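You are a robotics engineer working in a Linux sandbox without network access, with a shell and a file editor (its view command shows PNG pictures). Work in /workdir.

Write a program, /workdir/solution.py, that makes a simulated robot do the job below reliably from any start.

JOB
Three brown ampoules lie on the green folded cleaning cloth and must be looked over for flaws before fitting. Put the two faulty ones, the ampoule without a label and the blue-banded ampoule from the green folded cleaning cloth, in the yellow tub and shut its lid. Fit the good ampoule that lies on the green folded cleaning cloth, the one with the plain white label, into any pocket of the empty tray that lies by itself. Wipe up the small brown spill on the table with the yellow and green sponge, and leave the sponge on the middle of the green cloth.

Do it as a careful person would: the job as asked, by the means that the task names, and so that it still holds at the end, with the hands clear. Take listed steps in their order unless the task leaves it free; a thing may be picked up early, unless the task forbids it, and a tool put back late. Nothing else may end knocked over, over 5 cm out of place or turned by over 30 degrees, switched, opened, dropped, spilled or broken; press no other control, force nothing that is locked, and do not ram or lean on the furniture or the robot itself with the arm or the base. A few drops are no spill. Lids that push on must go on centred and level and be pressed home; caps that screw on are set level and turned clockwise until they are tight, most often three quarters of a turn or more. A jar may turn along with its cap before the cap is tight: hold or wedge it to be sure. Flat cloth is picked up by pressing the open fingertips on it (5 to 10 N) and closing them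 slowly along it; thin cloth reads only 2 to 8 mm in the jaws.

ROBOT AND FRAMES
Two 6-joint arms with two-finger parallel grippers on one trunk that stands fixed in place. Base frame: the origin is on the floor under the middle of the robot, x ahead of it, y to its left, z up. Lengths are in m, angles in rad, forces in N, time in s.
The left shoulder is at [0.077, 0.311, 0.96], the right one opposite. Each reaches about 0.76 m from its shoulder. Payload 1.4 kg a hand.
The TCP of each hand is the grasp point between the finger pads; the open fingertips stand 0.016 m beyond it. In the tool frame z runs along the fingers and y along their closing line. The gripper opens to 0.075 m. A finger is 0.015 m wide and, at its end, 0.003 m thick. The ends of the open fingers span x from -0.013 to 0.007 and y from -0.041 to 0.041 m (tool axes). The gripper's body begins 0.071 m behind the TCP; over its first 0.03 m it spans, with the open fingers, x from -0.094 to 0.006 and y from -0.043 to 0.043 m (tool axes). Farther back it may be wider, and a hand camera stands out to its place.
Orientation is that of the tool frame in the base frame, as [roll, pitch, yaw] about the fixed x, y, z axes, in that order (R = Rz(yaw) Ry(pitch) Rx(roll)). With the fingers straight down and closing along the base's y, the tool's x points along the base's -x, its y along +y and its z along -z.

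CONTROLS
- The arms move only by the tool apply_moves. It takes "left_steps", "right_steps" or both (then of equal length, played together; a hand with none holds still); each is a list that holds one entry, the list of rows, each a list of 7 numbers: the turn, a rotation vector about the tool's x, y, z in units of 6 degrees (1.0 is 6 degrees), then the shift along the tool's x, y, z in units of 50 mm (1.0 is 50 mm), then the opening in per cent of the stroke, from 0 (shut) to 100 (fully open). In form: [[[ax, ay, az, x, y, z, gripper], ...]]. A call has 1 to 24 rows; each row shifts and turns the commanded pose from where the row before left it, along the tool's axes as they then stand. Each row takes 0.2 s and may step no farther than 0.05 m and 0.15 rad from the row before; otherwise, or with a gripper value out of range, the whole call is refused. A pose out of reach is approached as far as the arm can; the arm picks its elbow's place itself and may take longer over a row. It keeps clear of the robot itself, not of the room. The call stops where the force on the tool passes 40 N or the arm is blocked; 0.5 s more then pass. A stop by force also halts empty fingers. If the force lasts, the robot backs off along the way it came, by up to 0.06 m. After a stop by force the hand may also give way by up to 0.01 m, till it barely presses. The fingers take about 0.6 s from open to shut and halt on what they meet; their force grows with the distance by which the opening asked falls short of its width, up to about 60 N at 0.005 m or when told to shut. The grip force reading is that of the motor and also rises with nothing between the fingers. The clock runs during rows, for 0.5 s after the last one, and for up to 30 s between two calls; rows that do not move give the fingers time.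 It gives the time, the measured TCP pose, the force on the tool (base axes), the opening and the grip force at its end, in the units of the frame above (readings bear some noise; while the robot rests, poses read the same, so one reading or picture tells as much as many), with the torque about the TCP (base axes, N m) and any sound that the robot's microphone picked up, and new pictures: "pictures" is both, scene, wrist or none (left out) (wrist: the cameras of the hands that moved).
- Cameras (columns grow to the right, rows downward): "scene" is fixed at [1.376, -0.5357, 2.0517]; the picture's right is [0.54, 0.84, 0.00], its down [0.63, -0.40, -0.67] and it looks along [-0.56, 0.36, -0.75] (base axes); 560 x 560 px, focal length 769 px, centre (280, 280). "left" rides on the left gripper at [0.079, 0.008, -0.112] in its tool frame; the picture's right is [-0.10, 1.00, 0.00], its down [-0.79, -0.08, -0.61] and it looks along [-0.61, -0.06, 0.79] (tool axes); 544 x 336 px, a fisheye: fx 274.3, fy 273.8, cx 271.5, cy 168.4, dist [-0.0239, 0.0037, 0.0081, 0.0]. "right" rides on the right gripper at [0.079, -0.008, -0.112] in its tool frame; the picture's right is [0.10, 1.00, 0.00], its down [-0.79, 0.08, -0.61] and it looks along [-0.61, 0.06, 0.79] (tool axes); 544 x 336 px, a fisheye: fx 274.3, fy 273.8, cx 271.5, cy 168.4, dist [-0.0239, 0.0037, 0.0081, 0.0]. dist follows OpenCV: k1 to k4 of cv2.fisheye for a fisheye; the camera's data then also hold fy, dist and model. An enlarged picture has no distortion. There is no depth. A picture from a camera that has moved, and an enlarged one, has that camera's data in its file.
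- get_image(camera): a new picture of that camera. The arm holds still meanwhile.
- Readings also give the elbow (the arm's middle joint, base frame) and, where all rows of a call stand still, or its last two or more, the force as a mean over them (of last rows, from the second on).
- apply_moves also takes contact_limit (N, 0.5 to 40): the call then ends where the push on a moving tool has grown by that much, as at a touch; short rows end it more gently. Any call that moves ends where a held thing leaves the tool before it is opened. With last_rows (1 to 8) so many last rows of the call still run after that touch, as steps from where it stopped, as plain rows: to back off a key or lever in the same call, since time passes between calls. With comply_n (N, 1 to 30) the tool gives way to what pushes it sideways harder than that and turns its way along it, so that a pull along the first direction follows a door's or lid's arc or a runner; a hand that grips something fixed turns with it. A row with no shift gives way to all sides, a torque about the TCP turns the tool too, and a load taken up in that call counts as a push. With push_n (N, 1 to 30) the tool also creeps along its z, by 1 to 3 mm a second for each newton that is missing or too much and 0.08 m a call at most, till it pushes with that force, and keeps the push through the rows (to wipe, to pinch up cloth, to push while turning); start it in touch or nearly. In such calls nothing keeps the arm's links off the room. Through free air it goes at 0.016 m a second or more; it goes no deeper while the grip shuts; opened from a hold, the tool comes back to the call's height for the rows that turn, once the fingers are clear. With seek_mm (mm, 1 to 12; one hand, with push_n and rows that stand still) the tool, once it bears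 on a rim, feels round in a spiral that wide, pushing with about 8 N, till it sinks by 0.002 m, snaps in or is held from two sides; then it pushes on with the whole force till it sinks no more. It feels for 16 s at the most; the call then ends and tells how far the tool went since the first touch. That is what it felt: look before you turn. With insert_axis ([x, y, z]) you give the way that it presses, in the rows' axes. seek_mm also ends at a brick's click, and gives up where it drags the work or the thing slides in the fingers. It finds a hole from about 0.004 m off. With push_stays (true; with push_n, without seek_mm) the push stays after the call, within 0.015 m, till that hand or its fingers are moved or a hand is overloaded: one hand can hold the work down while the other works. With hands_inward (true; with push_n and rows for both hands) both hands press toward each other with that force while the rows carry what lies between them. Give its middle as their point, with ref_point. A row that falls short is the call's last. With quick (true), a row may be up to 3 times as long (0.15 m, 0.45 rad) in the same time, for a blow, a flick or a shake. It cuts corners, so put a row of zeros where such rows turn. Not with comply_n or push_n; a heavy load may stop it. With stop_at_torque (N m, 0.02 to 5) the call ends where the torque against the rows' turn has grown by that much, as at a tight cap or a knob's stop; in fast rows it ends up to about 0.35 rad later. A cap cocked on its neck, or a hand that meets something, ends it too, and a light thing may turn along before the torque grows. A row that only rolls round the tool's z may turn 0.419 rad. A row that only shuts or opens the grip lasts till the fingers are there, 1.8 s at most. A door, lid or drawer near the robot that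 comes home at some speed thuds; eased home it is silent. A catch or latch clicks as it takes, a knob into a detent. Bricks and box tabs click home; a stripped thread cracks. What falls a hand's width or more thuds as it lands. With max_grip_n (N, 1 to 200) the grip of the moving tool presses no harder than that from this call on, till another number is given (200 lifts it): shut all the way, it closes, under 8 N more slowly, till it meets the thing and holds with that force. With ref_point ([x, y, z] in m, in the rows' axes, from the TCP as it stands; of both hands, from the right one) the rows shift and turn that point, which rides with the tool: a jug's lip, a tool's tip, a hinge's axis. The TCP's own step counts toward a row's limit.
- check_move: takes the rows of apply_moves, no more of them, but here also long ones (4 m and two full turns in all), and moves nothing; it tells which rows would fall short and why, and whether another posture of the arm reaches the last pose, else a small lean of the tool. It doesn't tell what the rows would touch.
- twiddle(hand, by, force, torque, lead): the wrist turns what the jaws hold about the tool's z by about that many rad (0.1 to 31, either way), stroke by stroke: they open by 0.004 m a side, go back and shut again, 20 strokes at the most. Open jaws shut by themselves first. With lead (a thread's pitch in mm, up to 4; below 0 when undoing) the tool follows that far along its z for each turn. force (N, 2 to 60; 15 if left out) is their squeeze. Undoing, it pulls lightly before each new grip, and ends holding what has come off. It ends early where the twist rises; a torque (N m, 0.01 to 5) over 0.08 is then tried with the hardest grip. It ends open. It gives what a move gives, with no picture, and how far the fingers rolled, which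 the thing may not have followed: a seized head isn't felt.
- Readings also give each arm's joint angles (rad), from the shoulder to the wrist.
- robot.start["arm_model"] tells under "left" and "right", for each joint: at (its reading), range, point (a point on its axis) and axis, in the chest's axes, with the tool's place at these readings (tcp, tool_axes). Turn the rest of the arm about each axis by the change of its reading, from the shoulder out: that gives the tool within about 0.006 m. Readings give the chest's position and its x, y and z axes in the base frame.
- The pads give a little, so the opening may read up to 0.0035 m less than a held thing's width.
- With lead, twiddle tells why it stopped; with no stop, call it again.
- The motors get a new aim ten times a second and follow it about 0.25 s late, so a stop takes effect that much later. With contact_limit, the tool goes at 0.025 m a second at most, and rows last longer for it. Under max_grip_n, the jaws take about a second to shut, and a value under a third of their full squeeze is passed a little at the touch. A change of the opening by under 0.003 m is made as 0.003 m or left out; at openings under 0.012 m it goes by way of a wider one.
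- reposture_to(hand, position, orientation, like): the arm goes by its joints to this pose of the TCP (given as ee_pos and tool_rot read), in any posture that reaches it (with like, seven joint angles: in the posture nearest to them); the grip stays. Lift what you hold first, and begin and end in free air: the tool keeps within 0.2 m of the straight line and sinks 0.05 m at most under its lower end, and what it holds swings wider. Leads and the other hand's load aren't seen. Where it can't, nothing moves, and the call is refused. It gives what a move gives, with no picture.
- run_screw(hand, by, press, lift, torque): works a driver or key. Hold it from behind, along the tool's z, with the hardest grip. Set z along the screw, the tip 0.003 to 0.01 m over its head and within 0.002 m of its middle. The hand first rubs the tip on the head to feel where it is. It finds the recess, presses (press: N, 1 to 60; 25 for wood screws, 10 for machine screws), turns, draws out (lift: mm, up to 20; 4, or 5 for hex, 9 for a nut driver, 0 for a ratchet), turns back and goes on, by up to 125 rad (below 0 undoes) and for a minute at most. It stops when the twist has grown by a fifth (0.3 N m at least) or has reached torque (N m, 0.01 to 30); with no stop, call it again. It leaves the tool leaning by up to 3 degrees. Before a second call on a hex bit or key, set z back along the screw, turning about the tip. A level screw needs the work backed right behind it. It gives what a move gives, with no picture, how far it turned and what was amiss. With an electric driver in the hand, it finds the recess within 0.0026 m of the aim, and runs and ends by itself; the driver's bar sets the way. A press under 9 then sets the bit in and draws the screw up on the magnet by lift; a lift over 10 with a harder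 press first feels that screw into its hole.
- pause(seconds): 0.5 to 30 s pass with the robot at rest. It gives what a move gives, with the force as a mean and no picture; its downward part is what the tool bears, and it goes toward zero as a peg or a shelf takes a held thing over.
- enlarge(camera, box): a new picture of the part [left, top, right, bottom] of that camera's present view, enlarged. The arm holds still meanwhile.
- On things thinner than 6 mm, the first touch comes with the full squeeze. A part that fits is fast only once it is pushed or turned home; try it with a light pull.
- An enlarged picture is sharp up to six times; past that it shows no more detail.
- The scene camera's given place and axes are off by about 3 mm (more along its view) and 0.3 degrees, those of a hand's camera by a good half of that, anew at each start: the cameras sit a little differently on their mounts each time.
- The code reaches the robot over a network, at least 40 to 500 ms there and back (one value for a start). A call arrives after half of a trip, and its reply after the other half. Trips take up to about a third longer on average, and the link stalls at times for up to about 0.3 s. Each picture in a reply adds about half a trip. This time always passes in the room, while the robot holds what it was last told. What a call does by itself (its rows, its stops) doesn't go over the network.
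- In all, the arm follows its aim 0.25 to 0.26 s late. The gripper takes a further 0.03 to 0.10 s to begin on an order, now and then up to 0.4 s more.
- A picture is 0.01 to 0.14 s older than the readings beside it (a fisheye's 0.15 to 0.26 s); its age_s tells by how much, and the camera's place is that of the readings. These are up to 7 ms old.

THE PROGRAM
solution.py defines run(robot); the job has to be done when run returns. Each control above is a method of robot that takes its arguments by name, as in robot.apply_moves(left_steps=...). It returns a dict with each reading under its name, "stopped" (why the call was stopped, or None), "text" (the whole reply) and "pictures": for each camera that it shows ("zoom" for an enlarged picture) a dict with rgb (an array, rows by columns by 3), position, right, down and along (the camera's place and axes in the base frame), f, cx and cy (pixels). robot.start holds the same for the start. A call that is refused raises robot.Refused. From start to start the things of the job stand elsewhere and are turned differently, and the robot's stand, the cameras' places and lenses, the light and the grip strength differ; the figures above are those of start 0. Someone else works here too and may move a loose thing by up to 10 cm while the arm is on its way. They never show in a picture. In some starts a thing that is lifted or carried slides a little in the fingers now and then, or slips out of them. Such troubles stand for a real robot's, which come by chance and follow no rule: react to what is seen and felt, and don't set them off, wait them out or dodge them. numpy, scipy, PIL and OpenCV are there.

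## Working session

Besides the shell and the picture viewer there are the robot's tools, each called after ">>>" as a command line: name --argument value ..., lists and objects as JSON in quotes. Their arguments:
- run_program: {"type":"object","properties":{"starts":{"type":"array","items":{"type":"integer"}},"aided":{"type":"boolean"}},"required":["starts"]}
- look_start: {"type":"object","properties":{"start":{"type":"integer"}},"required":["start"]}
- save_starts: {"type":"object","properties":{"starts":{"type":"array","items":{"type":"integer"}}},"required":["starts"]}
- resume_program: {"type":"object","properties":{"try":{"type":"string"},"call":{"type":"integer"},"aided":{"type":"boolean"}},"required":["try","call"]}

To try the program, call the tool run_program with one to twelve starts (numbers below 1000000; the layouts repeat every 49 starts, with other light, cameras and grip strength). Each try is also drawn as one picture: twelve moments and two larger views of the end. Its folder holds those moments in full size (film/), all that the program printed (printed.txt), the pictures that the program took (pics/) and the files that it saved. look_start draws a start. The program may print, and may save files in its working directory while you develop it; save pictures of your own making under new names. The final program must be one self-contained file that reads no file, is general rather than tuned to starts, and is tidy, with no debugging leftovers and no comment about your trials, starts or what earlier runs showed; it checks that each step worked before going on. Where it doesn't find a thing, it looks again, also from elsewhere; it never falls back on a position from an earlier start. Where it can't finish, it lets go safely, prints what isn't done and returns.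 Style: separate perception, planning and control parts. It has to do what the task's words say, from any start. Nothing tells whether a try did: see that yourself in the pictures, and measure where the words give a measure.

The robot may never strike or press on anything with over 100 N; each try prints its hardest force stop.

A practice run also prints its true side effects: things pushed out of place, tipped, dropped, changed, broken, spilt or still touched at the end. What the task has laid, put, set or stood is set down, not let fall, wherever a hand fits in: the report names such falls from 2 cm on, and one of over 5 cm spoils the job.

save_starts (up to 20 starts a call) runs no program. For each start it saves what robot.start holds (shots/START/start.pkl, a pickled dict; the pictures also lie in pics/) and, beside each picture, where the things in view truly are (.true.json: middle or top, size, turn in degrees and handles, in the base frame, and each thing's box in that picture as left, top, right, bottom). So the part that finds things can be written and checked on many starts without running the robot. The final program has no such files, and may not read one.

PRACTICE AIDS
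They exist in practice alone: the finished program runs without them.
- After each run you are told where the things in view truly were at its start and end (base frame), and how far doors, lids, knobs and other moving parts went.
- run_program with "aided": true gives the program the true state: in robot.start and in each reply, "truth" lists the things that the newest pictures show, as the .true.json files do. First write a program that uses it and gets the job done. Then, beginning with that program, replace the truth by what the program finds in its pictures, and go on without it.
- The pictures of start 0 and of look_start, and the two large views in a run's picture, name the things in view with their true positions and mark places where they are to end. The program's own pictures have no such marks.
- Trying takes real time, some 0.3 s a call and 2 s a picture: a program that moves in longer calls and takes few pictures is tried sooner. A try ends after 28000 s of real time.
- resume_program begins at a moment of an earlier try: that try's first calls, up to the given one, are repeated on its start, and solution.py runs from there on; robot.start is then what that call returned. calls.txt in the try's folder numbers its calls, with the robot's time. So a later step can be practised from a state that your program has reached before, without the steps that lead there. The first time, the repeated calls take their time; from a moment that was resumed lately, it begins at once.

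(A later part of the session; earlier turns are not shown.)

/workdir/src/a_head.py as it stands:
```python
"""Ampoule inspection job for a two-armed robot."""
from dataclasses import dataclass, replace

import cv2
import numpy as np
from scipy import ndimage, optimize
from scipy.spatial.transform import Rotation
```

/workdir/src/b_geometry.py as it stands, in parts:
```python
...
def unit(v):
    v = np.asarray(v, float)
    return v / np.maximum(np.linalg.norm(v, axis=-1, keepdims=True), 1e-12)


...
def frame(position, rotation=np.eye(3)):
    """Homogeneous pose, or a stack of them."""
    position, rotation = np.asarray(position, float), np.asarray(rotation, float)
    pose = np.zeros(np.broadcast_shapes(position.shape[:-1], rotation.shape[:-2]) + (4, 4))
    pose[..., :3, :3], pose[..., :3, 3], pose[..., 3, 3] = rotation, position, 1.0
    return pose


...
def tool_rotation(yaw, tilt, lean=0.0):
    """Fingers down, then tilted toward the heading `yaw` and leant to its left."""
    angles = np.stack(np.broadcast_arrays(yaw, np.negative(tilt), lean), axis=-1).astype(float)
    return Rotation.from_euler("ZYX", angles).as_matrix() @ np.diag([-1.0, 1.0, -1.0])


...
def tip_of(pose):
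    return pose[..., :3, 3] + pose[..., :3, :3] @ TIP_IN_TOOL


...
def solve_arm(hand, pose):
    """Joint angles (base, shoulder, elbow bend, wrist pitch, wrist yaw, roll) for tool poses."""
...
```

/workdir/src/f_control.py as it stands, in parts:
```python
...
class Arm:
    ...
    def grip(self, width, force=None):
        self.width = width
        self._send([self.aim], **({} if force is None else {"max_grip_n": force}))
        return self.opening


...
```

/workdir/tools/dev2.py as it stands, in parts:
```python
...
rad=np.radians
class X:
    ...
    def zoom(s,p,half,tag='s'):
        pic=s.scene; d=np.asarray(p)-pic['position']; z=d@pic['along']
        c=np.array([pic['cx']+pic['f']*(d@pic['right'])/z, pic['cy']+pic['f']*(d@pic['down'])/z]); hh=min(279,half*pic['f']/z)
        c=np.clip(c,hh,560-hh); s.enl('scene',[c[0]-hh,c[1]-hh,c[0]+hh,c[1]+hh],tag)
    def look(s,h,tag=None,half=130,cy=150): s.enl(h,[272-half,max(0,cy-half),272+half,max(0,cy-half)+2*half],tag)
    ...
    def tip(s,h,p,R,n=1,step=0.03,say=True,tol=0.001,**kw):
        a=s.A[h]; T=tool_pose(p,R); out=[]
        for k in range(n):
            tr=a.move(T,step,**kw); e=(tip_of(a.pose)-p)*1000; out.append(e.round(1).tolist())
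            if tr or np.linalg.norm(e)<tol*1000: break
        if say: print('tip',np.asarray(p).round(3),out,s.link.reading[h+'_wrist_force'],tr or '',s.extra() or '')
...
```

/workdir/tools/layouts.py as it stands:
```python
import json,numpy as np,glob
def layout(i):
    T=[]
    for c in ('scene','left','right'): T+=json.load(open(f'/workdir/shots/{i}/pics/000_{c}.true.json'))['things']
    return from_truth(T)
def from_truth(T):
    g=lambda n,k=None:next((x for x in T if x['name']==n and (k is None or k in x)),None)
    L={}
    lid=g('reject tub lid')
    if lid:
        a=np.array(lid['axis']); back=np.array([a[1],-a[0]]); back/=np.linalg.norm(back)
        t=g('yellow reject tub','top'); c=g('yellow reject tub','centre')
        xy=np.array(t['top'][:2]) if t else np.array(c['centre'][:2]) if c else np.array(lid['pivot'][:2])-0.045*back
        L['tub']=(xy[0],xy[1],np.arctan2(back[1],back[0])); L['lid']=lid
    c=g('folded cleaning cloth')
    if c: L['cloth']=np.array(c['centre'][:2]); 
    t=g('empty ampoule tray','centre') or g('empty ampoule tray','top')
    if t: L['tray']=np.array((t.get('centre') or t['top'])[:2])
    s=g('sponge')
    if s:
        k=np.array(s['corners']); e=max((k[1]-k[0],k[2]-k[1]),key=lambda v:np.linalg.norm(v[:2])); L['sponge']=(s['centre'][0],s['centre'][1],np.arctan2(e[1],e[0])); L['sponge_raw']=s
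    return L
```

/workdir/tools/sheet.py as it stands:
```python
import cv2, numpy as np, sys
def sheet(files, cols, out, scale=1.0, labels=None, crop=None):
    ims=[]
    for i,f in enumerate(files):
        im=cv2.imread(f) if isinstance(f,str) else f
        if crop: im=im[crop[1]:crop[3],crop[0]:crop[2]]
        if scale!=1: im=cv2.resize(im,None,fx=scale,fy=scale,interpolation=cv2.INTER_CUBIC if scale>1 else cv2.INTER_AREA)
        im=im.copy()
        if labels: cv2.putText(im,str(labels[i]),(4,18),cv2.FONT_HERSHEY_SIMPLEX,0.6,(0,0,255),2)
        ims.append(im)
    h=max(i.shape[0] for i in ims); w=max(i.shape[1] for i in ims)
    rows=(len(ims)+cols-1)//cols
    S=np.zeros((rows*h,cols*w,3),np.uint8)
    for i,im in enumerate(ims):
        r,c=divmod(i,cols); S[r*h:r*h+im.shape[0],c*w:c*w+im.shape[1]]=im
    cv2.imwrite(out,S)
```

View /workdir/view/a.png

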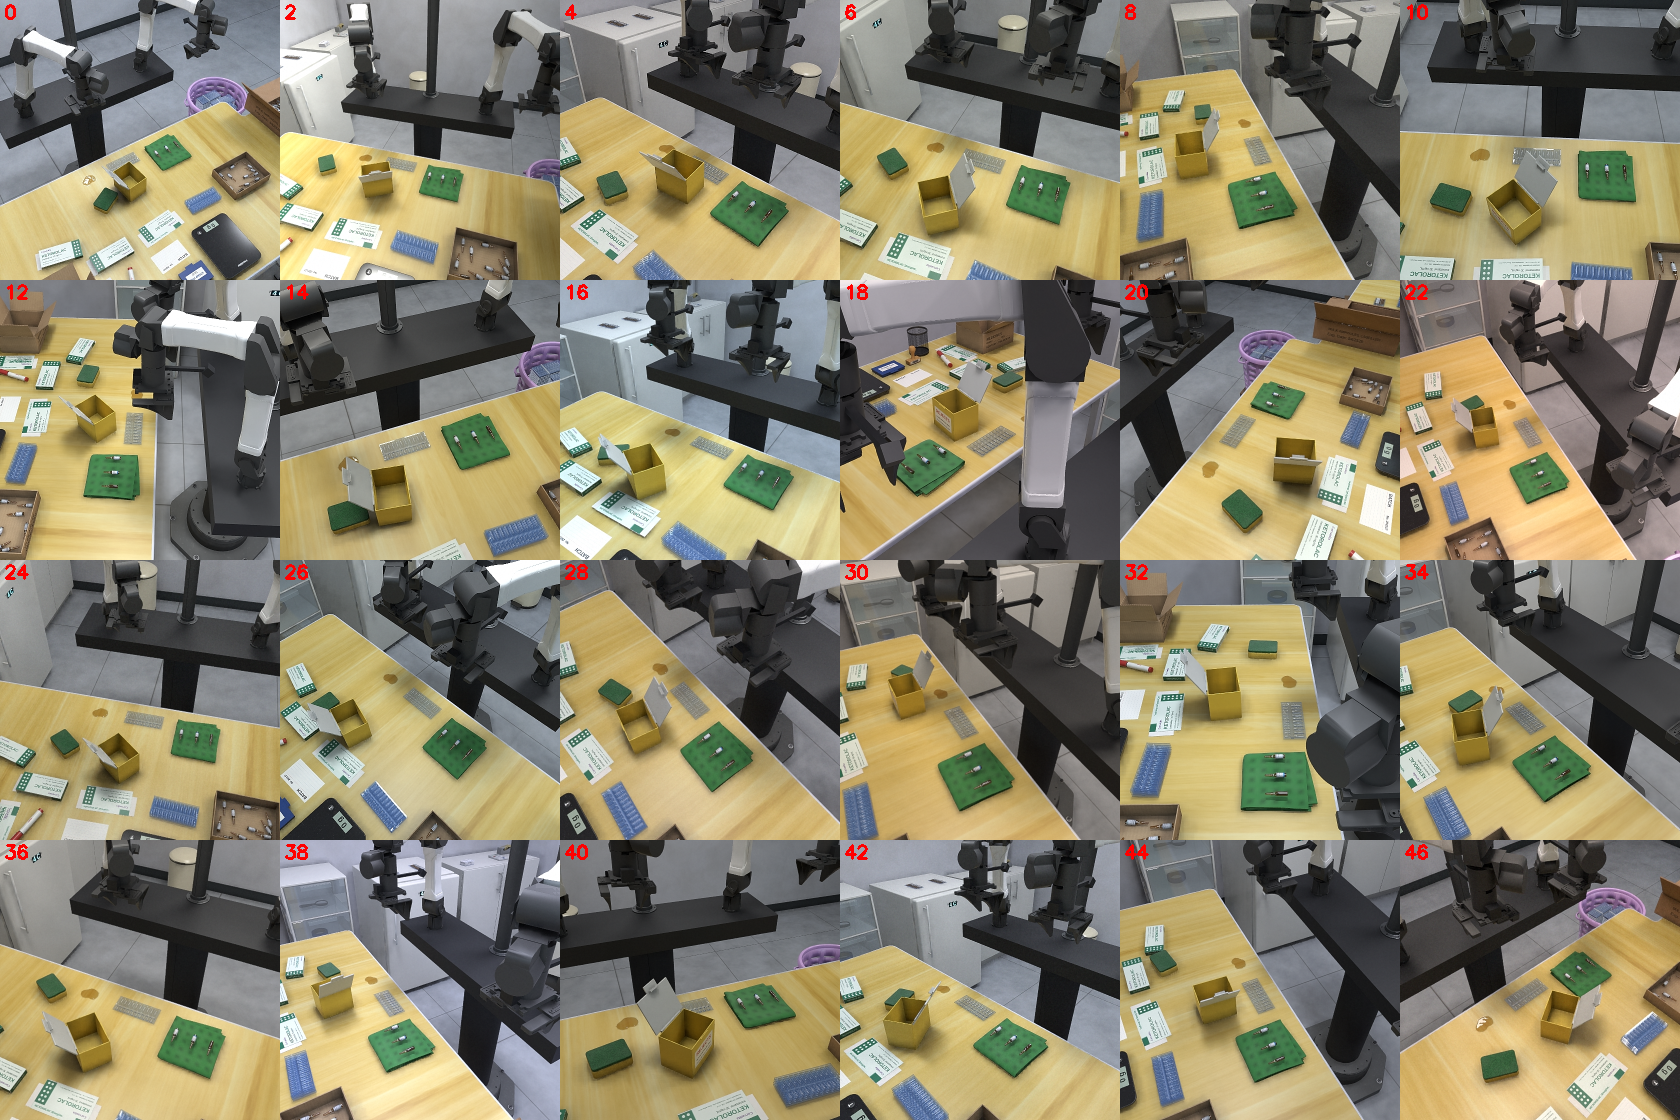

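```bash
cd /workdir && cat > src/c_camera.py <<'E'


# =============================================================================
# Perception: cameras and colours
# =============================================================================

TABLE_Z = 0.72


class Camera:
    """A pinhole or fisheye camera at a pose (axes: right, down, along)."""

    def __init__(self, picture):
        axes = np.column_stack([picture["right"], picture["down"], picture["along"]])
        self.pose = frame(picture["position"], Rotation.from_matrix(axes).as_matrix())
        self.focal = np.array([picture["f"], picture.get("fy", picture["f"])])
        self.centre = np.array([picture["cx"], picture["cy"]]) - 0.5
        self.size = np.array(picture["rgb"].shape[1::-1])
        self.lens = None
        if picture.get("model") == "fisheye":
            angle = np.linspace(0, 1.5, 300)
            self.lens = angle, angle * np.polyval([*picture["dist"][::-1], 1.0], angle ** 2)

    def project(self, points, pose=None):
        """Pixels of points in the base frame."""
        pose = self.pose if pose is None else pose
        local = (np.asarray(points) - pose[:3, 3]) @ pose[:3, :3]
        if self.lens is None:
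            flat = local[..., :2] / np.maximum(local[..., 2:], 1e-3)
        else:
            off_axis = np.arctan2(np.linalg.norm(local[..., :2], axis=-1), local[..., 2])
            flat = unit(local[..., :2]) * np.interp(off_axis, *self.lens)[..., None]
        return self.centre + self.focal * flat

    def rays(self, pixels):
        """Unit directions, in the base frame, in which pixels look."""
        flat = (np.asarray(pixels, float) - self.centre) / self.focal
        if self.lens is not None:
            off_axis = np.interp(np.linalg.norm(flat, axis=-1), *self.lens[::-1])
            flat = unit(flat) * np.tan(off_axis)[..., None]
        return unit(np.concatenate([flat, np.ones_like(flat[..., :1])], axis=-1)) @ self.pose[:3, :3].T

    def cast(self, pixels, height):
        """Where the pixels' rays meet a level plane."""
        rays = self.rays(pixels)
        return self.pose[:3, 3] + rays * (height - self.pose[2, 3]) / np.minimum(rays[..., 2:], -1e-3)

    def sees(self, pixels, border=0):
        return np.all((pixels >= border) & (pixels <= self.size - 1 - border), axis=-1)
E
cat > tools/lib.py <<'E'
import glob,pickle,json,sys
sys.path.insert(0,'/workdir/tools')
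for f in sorted(glob.glob('/workdir/src/*.py')): exec(compile(open(f).read(),f,'exec'))
from sheet import sheet
from layouts import layout,from_truth
np.set_printoptions(precision=4,suppress=True,linewidth=170)
def start(i): return pickle.load(open(f'/workdir/shots/{i}/start.pkl','rb'))
E
cat > /tmp/col.py <<'E'
import sys; sys.path.insert(0,'/workdir/tools')
from lib import *
W={}
for i in range(49):
    s=start(i)
    for c,p in s['pictures'].items():
        cam=Camera(p); g=np.stack(np.meshgrid(np.arange(0.3,0.8,0.005),np.arange(-0.5,0.5,0.005),[0.72]),-1).reshape(-1,3)
        uv=cam.project(g); uv=uv[cam.sees(uv)].round().astype(int); v=p['rgb'][uv[:,1],uv[:,0]].astype(float)
        w=v[(v[:,0]>v[:,1])&(v[:,2]<0.75*v[:,1])&(v[:,0]>100)]
        m=np.median(w,0); W[i,c]=m
        if i<14: print(i,c,m,'R/G %.3f B/G %.3f'%(np.median(w[:,0]/w[:,1]),np.median(w[:,2]/w[:,1])),'sat %.2f'%(w[:,0]>252).mean(),np.percentile(w[:,2]/w[:,1],[5,25,75,95]).round(2))
A=np.array(list(W.values())); print(np.percentile(A[:,0]/A[:,1],[0,5,50,95,100]),np.percentile(A[:,2]/A[:,1],[0,5,50,95,100]),np.percentile(A[:,1],[0,5,50,95,100]))
E
python /tmp/col.py; python - <<'E'
import sys; sys.path.insert(0,'/workdir/tools')
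from sheet import sheet
sheet([f'/workdir/shots/{i}/pics/000_{c}.png' for i in (0,3,10,18,22,30,46,44) for c in ('right','left')],4,'/workdir/view/a.png',scale=0.75,labels=[i for i in (0,3,10,18,22,30,46,44) for c in 'ab'])
E
```

```text
0 scene [216. 197. 130.] R/G 1.096 B/G 0.665 sat 0.00 [0.54 0.63 0.7  0.74]
0 right [226. 208. 133.] R/G 1.091 B/G 0.645 sat 0.16 [0.35 0.6  0.69 0.73]
0 left [227. 210. 133.] R/G 1.082 B/G 0.641 sat 0.00 [0.38 0.6  0.68 0.73]
1 scene [188. 165. 106.] R/G 1.145 B/G 0.649 sat 0.00 [0.54 0.61 0.68 0.73]
1 right [225. 190. 110.] R/G 1.179 B/G 0.588 sat 0.00 [0.35 0.55 0.63 0.68]
1 left [193. 167.  99.] R/G 1.155 B/G 0.589 sat 0.00 [0.32 0.55 0.63 0.69]
2 scene [220. 199. 125.] R/G 1.120 B/G 0.613 sat 0.14 [0.41 0.57 0.67 0.71]
2 right [251. 219. 130.] R/G 1.137 B/G 0.608 sat 0.45 [0.37 0.57 0.65 0.7 ]
2 left [218. 193. 112.] R/G 1.123 B/G 0.577 sat 0.00 [0.33 0.54 0.61 0.67]
3 scene [211. 176. 102.] R/G 1.199 B/G 0.581 sat 0.00 [0.3  0.54 0.61 0.66]
3 right [223. 193. 114.] R/G 1.148 B/G 0.602 sat 0.00 [0.33 0.56 0.65 0.71]
3 left [206. 181. 106.] R/G 1.135 B/G 0.585 sat 0.00 [0.33 0.55 0.63 0.7 ]
4 scene [206. 179. 111.] R/G 1.146 B/G 0.620 sat 0.00 [0.35 0.58 0.66 0.71]
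4 right [236. 213. 130.] R/G 1.109 B/G 0.621 sat 0.08 [0.34 0.58 0.67 0.71]
4 left [223. 196. 119.] R/G 1.136 B/G 0.618 sat 0.00 [0.43 0.58 0.65 0.71]
5 scene [215. 191. 126.] R/G 1.124 B/G 0.669 sat 0.00 [0.51 0.63 0.71 0.74]
5 right [196. 187. 122.] R/G 1.041 B/G 0.655 sat 0.00 [0.37 0.62 0.69 0.72]
5 left [198. 184. 121.] R/G 1.076 B/G 0.662 sat 0.00 [0.4  0.62 0.7  0.73]
6 scene [201. 179. 108.] R/G 1.119 B/G 0.609 sat 0.00 [0.5  0.56 0.65 0.7 ]
6 right [212. 189. 114.] R/G 1.118 B/G 0.613 sat 0.00 [0.32 0.57 0.66 0.7 ]
6 left [243. 217. 128.] R/G 1.117 B/G 0.596 sat 0.21 [0.53 0.57 0.63 0.68]
7 scene [206. 178. 104.] R/G 1.154 B/G 0.586 sat 0.00 [0.34 0.55 0.61 0.67]
7 right [172. 146.  82.] R/G 1.177 B/G 0.563 sat 0.00 [0.32 0.52 0.6  0.66]
7 left [234. 197. 109.] R/G 1.181 B/G 0.555 sat 0.13 [0.3  0.52 0.59 0.67]
8 scene [200. 175. 102.] R/G 1.144 B/G 0.581 sat 0.00 [0.31 0.55 0.62 0.69]
8 right [238. 213. 131.] R/G 1.115 B/G 0.627 sat 0.18 [0.4  0.59 0.68 0.73]
8 left [197. 177. 107.] R/G 1.107 B/G 0.607 sat 0.00 [0.54 0.58 0.64 0.69]
9 scene [193. 172. 106.] R/G 1.117 B/G 0.628 sat 0.00 [0.49 0.58 0.67 0.71]
9 right [200. 173. 104.] R/G 1.148 B/G 0.607 sat 0.00 [0.35 0.57 0.65 0.7 ]
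9 left [232. 199. 118.] R/G 1.164 B/G 0.589 sat 0.19 [0.34 0.56 0.63 0.69]
10 scene [191. 173. 112.] R/G 1.099 B/G 0.651 sat 0.00 [0.53 0.61 0.69 0.73]
10 right [252. 223. 134.] R/G 1.121 B/G 0.602 sat 0.49 [0.34 0.56 0.64 0.68]
10 left [200. 179. 106.] R/G 1.115 B/G 0.602 sat 0.00 [0.36 0.57 0.65 0.72]
11 scene [166. 156. 103.] R/G 1.063 B/G 0.665 sat 0.00 [0.57 0.62 0.7  0.73]
11 right [234. 214. 133.] R/G 1.091 B/G 0.623 sat 0.10 [0.34 0.59 0.66 0.71]
11 left [216. 198. 122.] R/G 1.091 B/G 0.621 sat 0.00 [0.43 0.59 0.65 0.7 ]
12 scene [209. 186. 113.] R/G 1.122 B/G 0.614 sat 0.00 [0.37 0.58 0.65 0.72]
12 right [254. 223. 135.] R/G 1.138 B/G 0.612 sat 0.67 [0.35 0.58 0.65 0.7 ]
12 left [242. 211. 127.] R/G 1.141 B/G 0.610 sat 0.22 [0.54 0.58 0.64 0.69]
13 scene [226. 193. 120.] R/G 1.168 B/G 0.621 sat 0.00 [0.49 0.58 0.66 0.72]
13 right [229. 197. 114.] R/G 1.156 B/G 0.587 sat 0.00 [0.31 0.55 0.62 0.67]
13 left [219. 181. 102.] R/G 1.204 B/G 0.572 sat 0.00 [0.47 0.54 0.61 0.67]
[1.0479 1.0689 1.1295 1.1873 1.2623] [0.5533 0.5681 0.6045 0.6526 0.6763] [146.  162.3 187.  217.  237. ]
```

View /workdir/view/a.png

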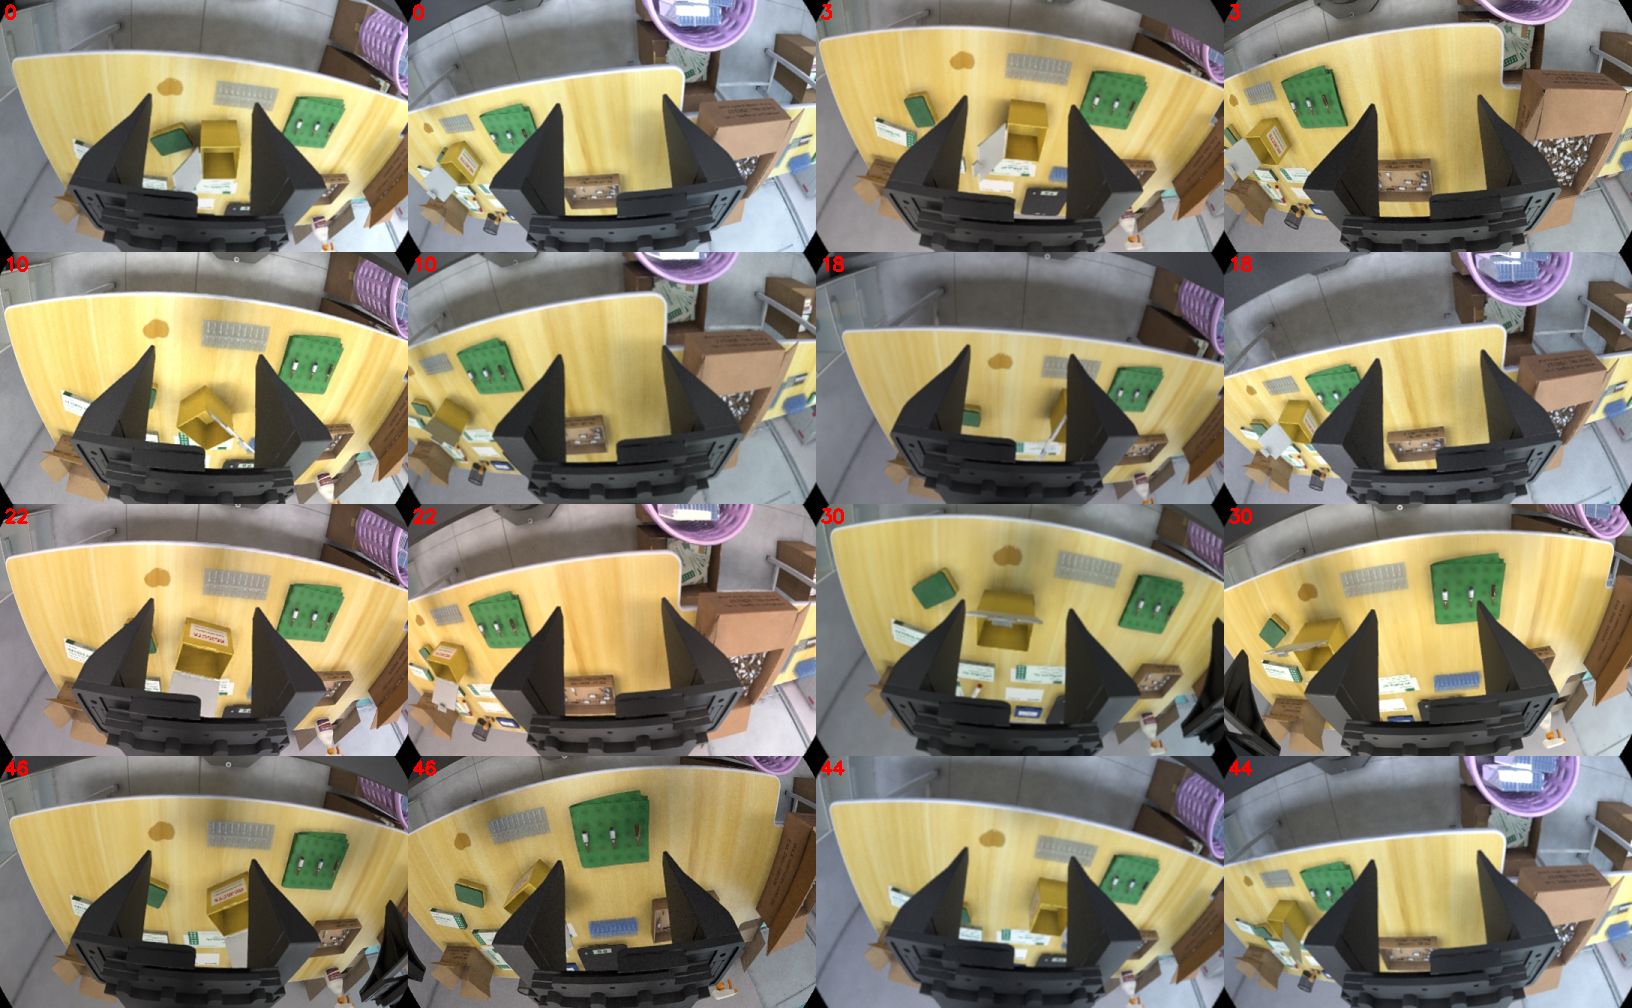

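```bash
cd /workdir && sed -n '/def go/,$p;/def run/,$p' runs/008_start12/solution.py | head -70; python - <<'E'
import pickle
L=pickle.load(open('/workdir/runs/008_start12/log.pkl','rb')); print({k:(type(v).__name__) for k,v in L[20].items()}); print([l['tag'] for l in L][37:])
E
```

```text
def run(robot):
    D=Dev(robot); rng=np.random.default_rng(int(robot.start['left_ee_pos'][0]*1e4))
    D.move('right',[0.25,-0.5,1.02],ori(0,0),say=False)
    h='left'; log=[]
    for p0,R0 in [([0.44,0.25,0.86],ori(0,15)),([0.62,0.30,0.88],ori(0,40))]:
        D.r=robot.reposture_to(hand=h,position=p0,orientation=Rot.from_matrix(R0).as_euler('xyz').tolist())
        c=[np.array(p0),R0]
        def rec(tag):
            log.append(dict(tag=tag,cp=c[0].copy(),cR=c[1].copy(),r={k:v for k,v in D.r.items() if k not in('truth','pictures','text')}))
        def go(p,R,tag,n=None):
        def go(p,R,tag,n=None):
            rv=Rot.from_matrix(c[1].T@R).as_rotvec(); dp=p-c[0]
            rv=Rot.from_matrix(c[1].T@R).as_rotvec(); dp=p-c[0]
            n=n or int(max(1,np.ceil(np.linalg.norm(dp)/0.02),np.ceil(np.linalg.norm(rv)/0.1)))
            n=n or int(max(1,np.ceil(np.linalg.norm(dp)/0.02),np.ceil(np.linalg.norm(rv)/0.1)))
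            rows=[[float(v) for v in (*(np.degrees(rv/n)/6),*((c[1]@Rot.from_rotvec(rv*i/n).as_matrix()).T@dp/n/0.05),50)] for i in range(n)]
            rows=[[float(v) for v in (*(np.degrees(rv/n)/6),*((c[1]@Rot.from_rotvec(rv*i/n).as_matrix()).T@dp/n/0.05),50)] for i in range(n)]
            D.send(h,rows); c[0]=np.array(p); c[1]=R; rec(tag)
            D.send(h,rows); c[0]=np.array(p); c[1]=R; rec(tag)
        rec('repost')
        rec('repost')
        for k in range(14):
        for k in range(14):
            go(p0+rng.uniform(-0.04,0.04,3),Rot.from_rotvec(rng.normal(0,0.1,3)).as_matrix()@R0,'big')
            go(p0+rng.uniform(-0.04,0.04,3),Rot.from_rotvec(rng.normal(0,0.1,3)).as_matrix()@R0,'big')
            if k<3:
            if k<3:
                D.r=robot.pause(seconds=2); rec('pause')
                D.r=robot.pause(seconds=2); rec('pause')
        go(np.array(p0),R0,'big')
        go(np.array(p0),R0,'big')
        for s in (1,-1):
        for s in (1,-1):
            for k in range(9): go(c[0]+[0,0,0.002*s],R0,'z%+d'%s)
            for k in range(9): go(c[0]+[0,0,0.002*s],R0,'z%+d'%s)
        for k in range(20):
        for k in range(20):
            go(p0+rng.normal(0,0.006,3),Rot.from_rotvec(rng.normal(0,0.012,3)).as_matrix()@R0,'small')
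            go(p0+rng.normal(0,0.006,3),Rot.from_rotvec(rng.normal(0,0.012,3)).as_matrix()@R0,'small')
    pickle.dump(log,open('log.pkl','wb'))
    pickle.dump(log,open('log.pkl','wb'))
{'tag': 'str', 'cp': 'ndarray', 'cR': 'ndarray', 'r': 'dict'}
['small', 'small', 'small', 'small', 'small', 'small', 'small', 'small', 'small', 'small', 'small', 'small', 'small', 'small', 'small', 'small', 'small', 'small', 'small', 'small', 'repost', 'big', 'pause', 'big', 'pause', 'big', 'pause', 'big', 'big', 'big', 'big', 'big', 'big', 'big', 'big', 'big', 'big', 'big', 'big', 'z+1', 'z+1', 'z+1', 'z+1', 'z+1', 'z+1', 'z+1', 'z+1', 'z+1', 'z-1', 'z-1', 'z-1', 'z-1', 'z-1', 'z-1', 'z-1', 'z-1', 'z-1', 'small', 'small', 'small', 'small', 'small', 'small', 'small', 'small', 'small', 'small', 'small', 'small', 'small', 'small', 'small', 'small', 'small', 'small', 'small', 'small']
```

```bash
cd /workdir && cat > /tmp/j.py <<'E'
import sys; sys.path.insert(0,'/workdir/tools')
from lib import *
import os
fig=np.full((2*330,6*280,3),255,np.uint8)
for r,run in enumerate(('008_start12','008_start5')):
    L=pickle.load(open(f'/workdir/runs/{run}/log.pkl','rb'))
    C=np.array([solve_arm('left',frame(l['cp'],l['cR'])) for l in L])
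    Q=np.array([solve_arm('left',frame(l['r']['left_ee_pos'],Rotation.from_euler('xyz',l['r']['left_tool_rot']).as_matrix())) for l in L])
    # x: command minus previous position, y: movement made
    for j in range(6):
        o=np.array([j*280+140,r*330+165]); k=3.2
        cv2.line(fig,tuple(o-[130,0]),tuple(o+[130,0]),(200,200,200)); cv2.line(fig,tuple(o-[0,150]),tuple(o+[0,150]),(200,200,200))
        for t in(-30,-20,-10,10,20,30): cv2.line(fig,(int(o[0]+t*k),o[1]-4),(int(o[0]+t*k),o[1]+4),(0,0,0)); cv2.line(fig,(o[0]-4,int(o[1]+t*2*k)),(o[0]+4,int(o[1]+t*2*k)),(0,0,0))
        for i in range(1,len(L)):
            if L[i]['tag']=='repost': continue
            x=np.clip((C[i,j]-Q[i-1,j])*1000,-42,42); y=(C[i,j]-Q[i,j])*1000
            cv2.circle(fig,(int(o[0]+x*k),int(o[1]-y*2*k)),2,(255,0,0) if i<57 else (0,0,255),-1)
cv2.imwrite('/workdir/view/a.png',fig)
E
python /tmp/j.py
```

```text
(no output)
```

View /workdir/view/a.png

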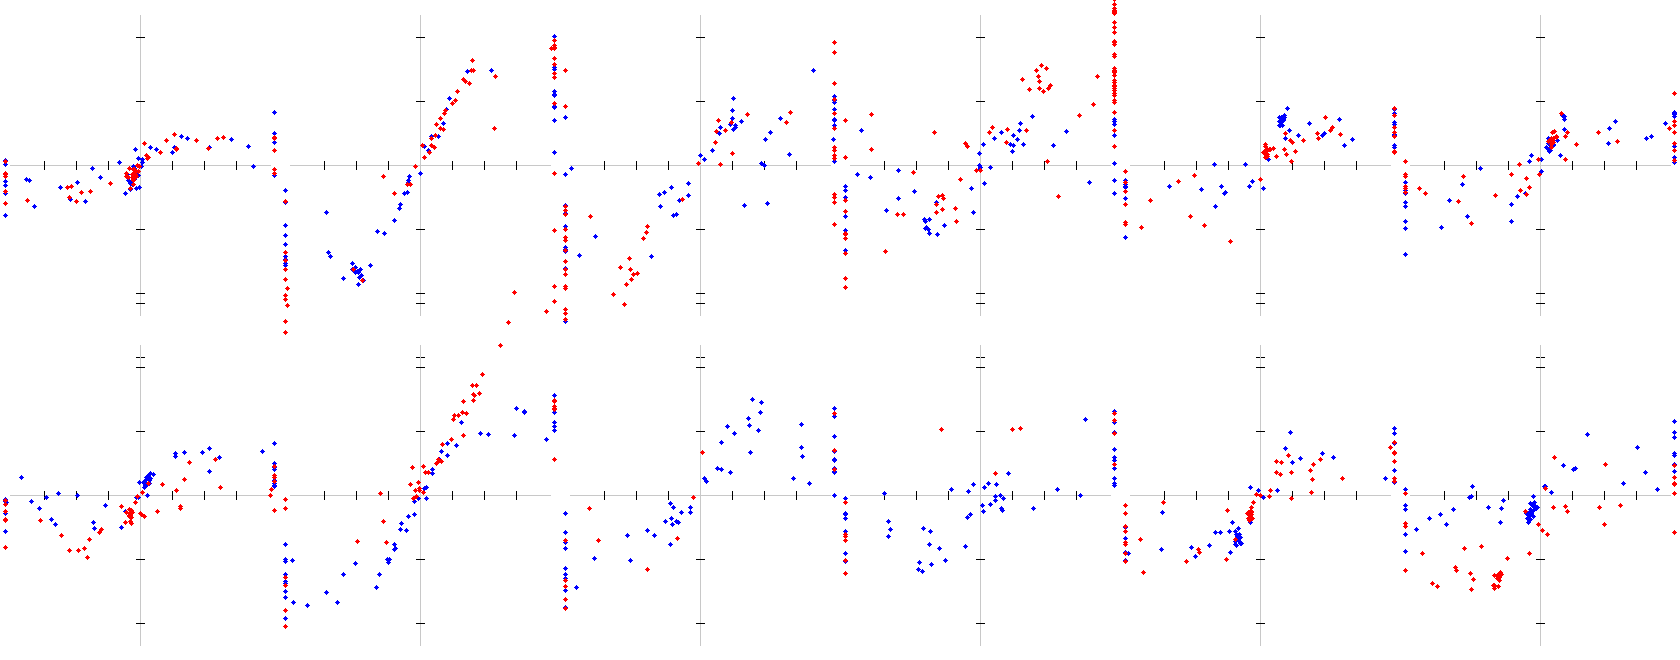

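```bash
cd /workdir && cat > /tmp/j.py <<'E'
import sys; sys.path.insert(0,'/workdir/tools')
from lib import *
L=pickle.load(open(f'/workdir/runs/008_start12/log.pkl','rb'))[:57]
C=np.array([solve_arm('left',frame(l['cp'],l['cR'])) for l in L])
Q=np.array([solve_arm('left',frame(l['r']['left_ee_pos'],Rotation.from_euler('xyz',l['r']['left_tool_rot']).as_matrix())) for l in L])
J=np.array([l['r']['left_joint angles'] for l in L])[:,[0,1,3,4,5,6]]
print(J[0],Q[0])
for j in range(6):
    k=np.polyfit(J[:,j],Q[:,j],1); print(j,k,(Q[:,j]-np.polyval(k,J[:,j])).std()*1000)
for i in range(1,45):
    print(L[i]['tag'].ljust(6),'dC',((C[i]-C[i-1])*1000).round().astype(int),'dQ',((Q[i]-Q[i-1])*1000).round().astype(int),'slack',((C[i]-Q[i])*1000).round().astype(int),'err',((np.array(L[i]['r']['left_ee_pos'])-L[i]['cp'])*1000).round(1)) if i>16 or i<7 else 0
E
python /tmp/j.py
```

```text
[0.133 0.433 1.759 0.686 1.599 0.129] [-0.1323  0.432   1.5207  0.685   0.0272 -0.1283]
0 [-0.997  -0.0006] 0.7394691752248668
1 [ 1.0009 -0.0001] 0.8752958396568528
2 [ 1.0009 -0.242 ] 1.2811015729981994
3 [ 1.0008 -0.0006] 1.219182737829431
4 [ 0.9976 -1.5673] 0.9878703278411749
5 [-1.0033  0.0004] 0.8149925075190267
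big    dC [ -63   47 -150   68   73 -105] dQ [ -57   32 -135   62   71  -94] slack [-4 15 -6  0  9 -9] err [-0.8  0.9  4. ]
pause  dC [0 0 0 0 0 0] dQ [ 0  0 -1  1  0  0] slack [-4 15 -6  0  9 -9] err [-0.7  0.9  4.1]
big    dC [ 113 -120  377 -237 -139  265] dQ [ 110  -95  361 -224 -128  256] slack [ -2 -11  10 -13  -2   0] err [-0.8  1.  -1.5]
pause  dC [0 0 0 0 0 0] dQ [ 0  0  3 -3  0 -1] slack [ -2 -11   7 -11  -3   1] err [-1.2  1.2 -2. ]
big    dC [ -33  -90 -130  177  -54 -166] dQ [ -32  -96 -107  162  -53 -161] slack [ -2  -4 -15   5  -3  -4] err [-3.8  2.  -5.4]
pause  dC [0 0 0 0 0 0] dQ [ 0  0 -1  0  0  0] slack [ -2  -4 -14   4  -3  -4] err [-3.7  2.  -5.3]
big    dC [ 137  -99  324 -346 -302 -204] dQ [ 138  -75  316 -345 -290 -196] slack [  4 -15   6  -3  -5  -7] err [-0.5 -0.6 -4.2]
big    dC [-117  -69   72    1   62  122] dQ [-114  -69   67    6   50  107] slack [  1 -15  11  -7   6   8] err [ 0.1 -1.7 -3. ]
z+1    dC [ 0 -3 -4  7  0  0] dQ [ 0 -1  1  0  0  0] slack [  1 -17   6  -1   6   8] err [-0.1 -1.7 -4.8]
z+1    dC [ 0 -3 -4  7  0  0] dQ [ 0 -4  0  2  0  0] slack [  0 -16   1   5   6   7] err [-0.2 -1.5 -5.5]
z+1    dC [ 0 -3 -4  7  0  0] dQ [ 1 -1 -1  7 -1 -1] slack [  0 -18  -3   5   7   8] err [-1.5 -1.2 -7. ]
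z+1    dC [ 0 -3 -5  7  0  0] dQ [ 3 -4  0  6  0  2] slack [ -3 -17  -8   6   7   6] err [-2.6  0.3 -7.9]
z+1    dC [ 0 -3 -5  7  0  0] dQ [-1 -3 -6 11 -1  2] slack [ -2 -17  -7   3   7   4] err [-3.  -0.1 -7.6]
z+1    dC [ 0 -3 -5  7  0  0] dQ [ 1 -2 -7  7  0  1] slack [ -3 -17  -4   3   7   3] err [-2.2  0.1 -7.1]
z+1    dC [ 0 -3 -5  7  0  0] dQ [ 0 -1 -6  8  0  0] slack [ -3 -19  -3   2   8   3] err [-2.3  0.  -7.6]
z+1    dC [ 0 -3 -5  7  0  0] dQ [ 1 -6  0  6  0  1] slack [ -4 -15  -8   3   8   2] err [-3.1  0.5 -7.5]
z+1    dC [ 0 -2 -5  7  0  0] dQ [-2  0 -8  6  0  0] slack [ -2 -18  -5   5   7   3] err [-2.  -0.5 -7.6]
z-1    dC [ 0  2  5 -7  0  0] dQ [-1  0 -1  1  0 -1] slack [ -1 -16   1  -4   7   3] err [-1.9 -0.8 -5.4]
z-1    dC [ 0  3  5 -7  0  0] dQ [ 0 -3  1 -2  0  0] slack [ -1 -10   5  -9   7   3] err [-1.7 -0.6 -2.7]
z-1    dC [ 0  3  5 -7  0  0] dQ [ 1  1  3 -7  1 -1] slack [ -2  -9   6 -10   6   4] err [-1.1 -0.4 -1.7]
z-1    dC [ 0  3  5 -7  0  0] dQ [-1  0  5 -7  0  1] slack [ -1  -6   6 -10   6   3] err [-1.1 -0.8 -0.9]
z-1    dC [ 0  3  5 -7  0  0] dQ [ 1 -1  5 -8 -1 -1] slack [-2 -3  6 -9  7  4] err [-0.6 -0.7  0.3]
z-1    dC [ 0  3  5 -7  0  0] dQ [ 0  1  2 -6  0  0] slack [ -2  -1   8 -10   7   4] err [ 0.2 -0.6  1.5]
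z-1    dC [ 0  3  4 -7  0  0] dQ [ 0 -1  6 -9  0  1] slack [-2  3  7 -9  7  3] err [ 0.4 -0.7  2.6]
z-1    dC [ 0  3  4 -7  0  0] dQ [ 1  1  5 -7  0  1] slack [-2  4  6 -8  7  2] err [ 0.4 -0.4  3. ]
z-1    dC [ 0  3  4 -7  0  0] dQ [ 0  1  0 -5  0 -1] slack [ -3   6  10 -11   7   3] err [ 1.5 -0.5  4.8]
small  dC [ 13 -10  31 -32 -19   4] dQ [  8  -2  38 -34  -9   5] slack [ 3 -2  4 -8 -3  2] err [-0.8 -0.5  0.2]
small  dC [ 19 -22  16  20 -11  38] dQ [19 -6 16  8 -8 33] slack [  3 -18   4   4  -6   7] err [ 0.5 -0.3 -5.2]
small  dC [-36 -10 -44  30  31 -57] dQ [-26 -14 -40  37  18 -45] slack [ -6 -14  -1  -3   7  -6] err [-1.9  1.8 -5.3]
small  dC [-18  81 -32 -23   5 -22] dQ [-21  56 -22 -25   8 -23] slack [ -3  11 -11  -1   5  -6] err [-2.7  1.3  1.2]
small  dC [-11 -71 100 -13   3   3] dQ [-14 -54  88  -8   4  -4] slack [-1 -6  1 -6  4  1] err [-1.9 -0.3 -2. ]
small  dC [ 29  55 -55 -20   5  51] dQ [ 25  40 -45 -20   4  44] slack [  4   9 -10  -5   5   8] err [-3.9 -2.3  0.8]
small  dC [ -5 -28 -36  63  21 -27] dQ [ -4  -2 -32  52  23 -18] slack [  2 -16 -13   5   3  -1] err [-4.9 -0.7 -9.2]
small  dC [ 13  20 -39  -4 -48  24] dQ [ 11  -1 -40  -2 -41  17] slack [  4   4 -13   3  -4   7] err [-3.2 -0.8 -1.6]
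```

```bash
cd /workdir && cat > /tmp/exp.py <<'E'
def go(x):
    L=from_truth(x.T); h='left'; A=x.A[h]
    x.tip('right',[0.25,-0.5,1.0],tool_rotation(0,0),say=False)
    def T(*n):
        t=x.robot.get_image(camera='left')['truth']
        return [next((k for k in t if k['name']==m and 'centre' in k and k['centre'][0]<0.6),None) for m in n]
    key=int(abs(x.link.reading['left_ee_pos'][0])*1e4)
    offs={39:(-2,2,4),13:(-3,3,-1.5),23:(-4,5,2.5)}
    tx=L['tub'][0]; offs=offs[39 if abs(L['tub'][1]+0.047)<0.003 else 13 if tx>0.58 else 23]
    R=tool_rotation(0,rad(22))
    for name,off,py in zip(('ampoule','blue-banded ampoule','unlabelled ampoule'),offs,(-0.0325,0.0065,0.0455)):
        c=np.array([L['cloth'][0]+0.006,L['cloth'][1]+{'a':-0.055,'b':0,'u':0.05}[name[0]],0])+[-0.008,0,0]
        A.width=0.028
        x.tip(h,c+[0,0,0.82],R,say=False); x.tip(h,c+[0,0,0.765],R,n=2,say=False); x.look(h,'pre',100,140)
        x.tip(h,c+[0,0,0.737],R,step=0.01); x.look(h,'down',55,150); print('grip',A.grip(0,15)); x.look(h,'held',55,150)
        x.tip(h,c+[0,0,0.79],R,say=False); x.look(h,'lift',55,150)
        p=np.array([L['tray'][0]-0.008,L['tray'][1]+py,0.79]); x.tip(h,p,R,say=False); p[2]=0.745; x.tip(h,p,R,say=False); x.look(h,'tray',150,150)
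        for z in (0.738,0.735,0.733,0.732,0.732,0.732):
            a,t=T(name,'empty ampoule tray'); e=np.array(t['centre'])+[off/1000,py,0]-a['centre']
            if z==0.732 and abs(e[0])<0.0006 and abs(e[1])<0.0016: break
            p=tip_of(A.pose)+[e[0],e[1],z-a['centre'][2]]; x.tip(h,p,R,say=False)
        a,t=T(name,'empty ampoule tray'); x.look(h,'over',150,150); x.look(h,'overz',55,150)
        print(name,'want',off,'before',(np.array(a['centre'])-t['centre']-[0,py,0])*1000,a['yaw'],a['tilt'],t['yaw'])
        A.grip(0.016); x.tip(h,tip_of(A.pose)+[0,0,0.02],R,say=False); A.grip(0.05)
        a,t=T(name,'empty ampoule tray'); x.look(h,'after',150,150); x.look(h,'afterz',55,130); x.zoom(a['centre'],0.04)
        print('     after',(np.array(a['centre'])-t['centre']-[0,py,0])*1000,a['yaw'],a['tilt'],t['yaw'],t['centre'])
        x.tip(h,tip_of(A.pose)+[0,0,0.05],R,say=False)
E
cat src/a_head.py src/b_geometry.py src/f_control.py tools/dev2.py /tmp/exp.py > solution.py
```

```text
(no output)
```

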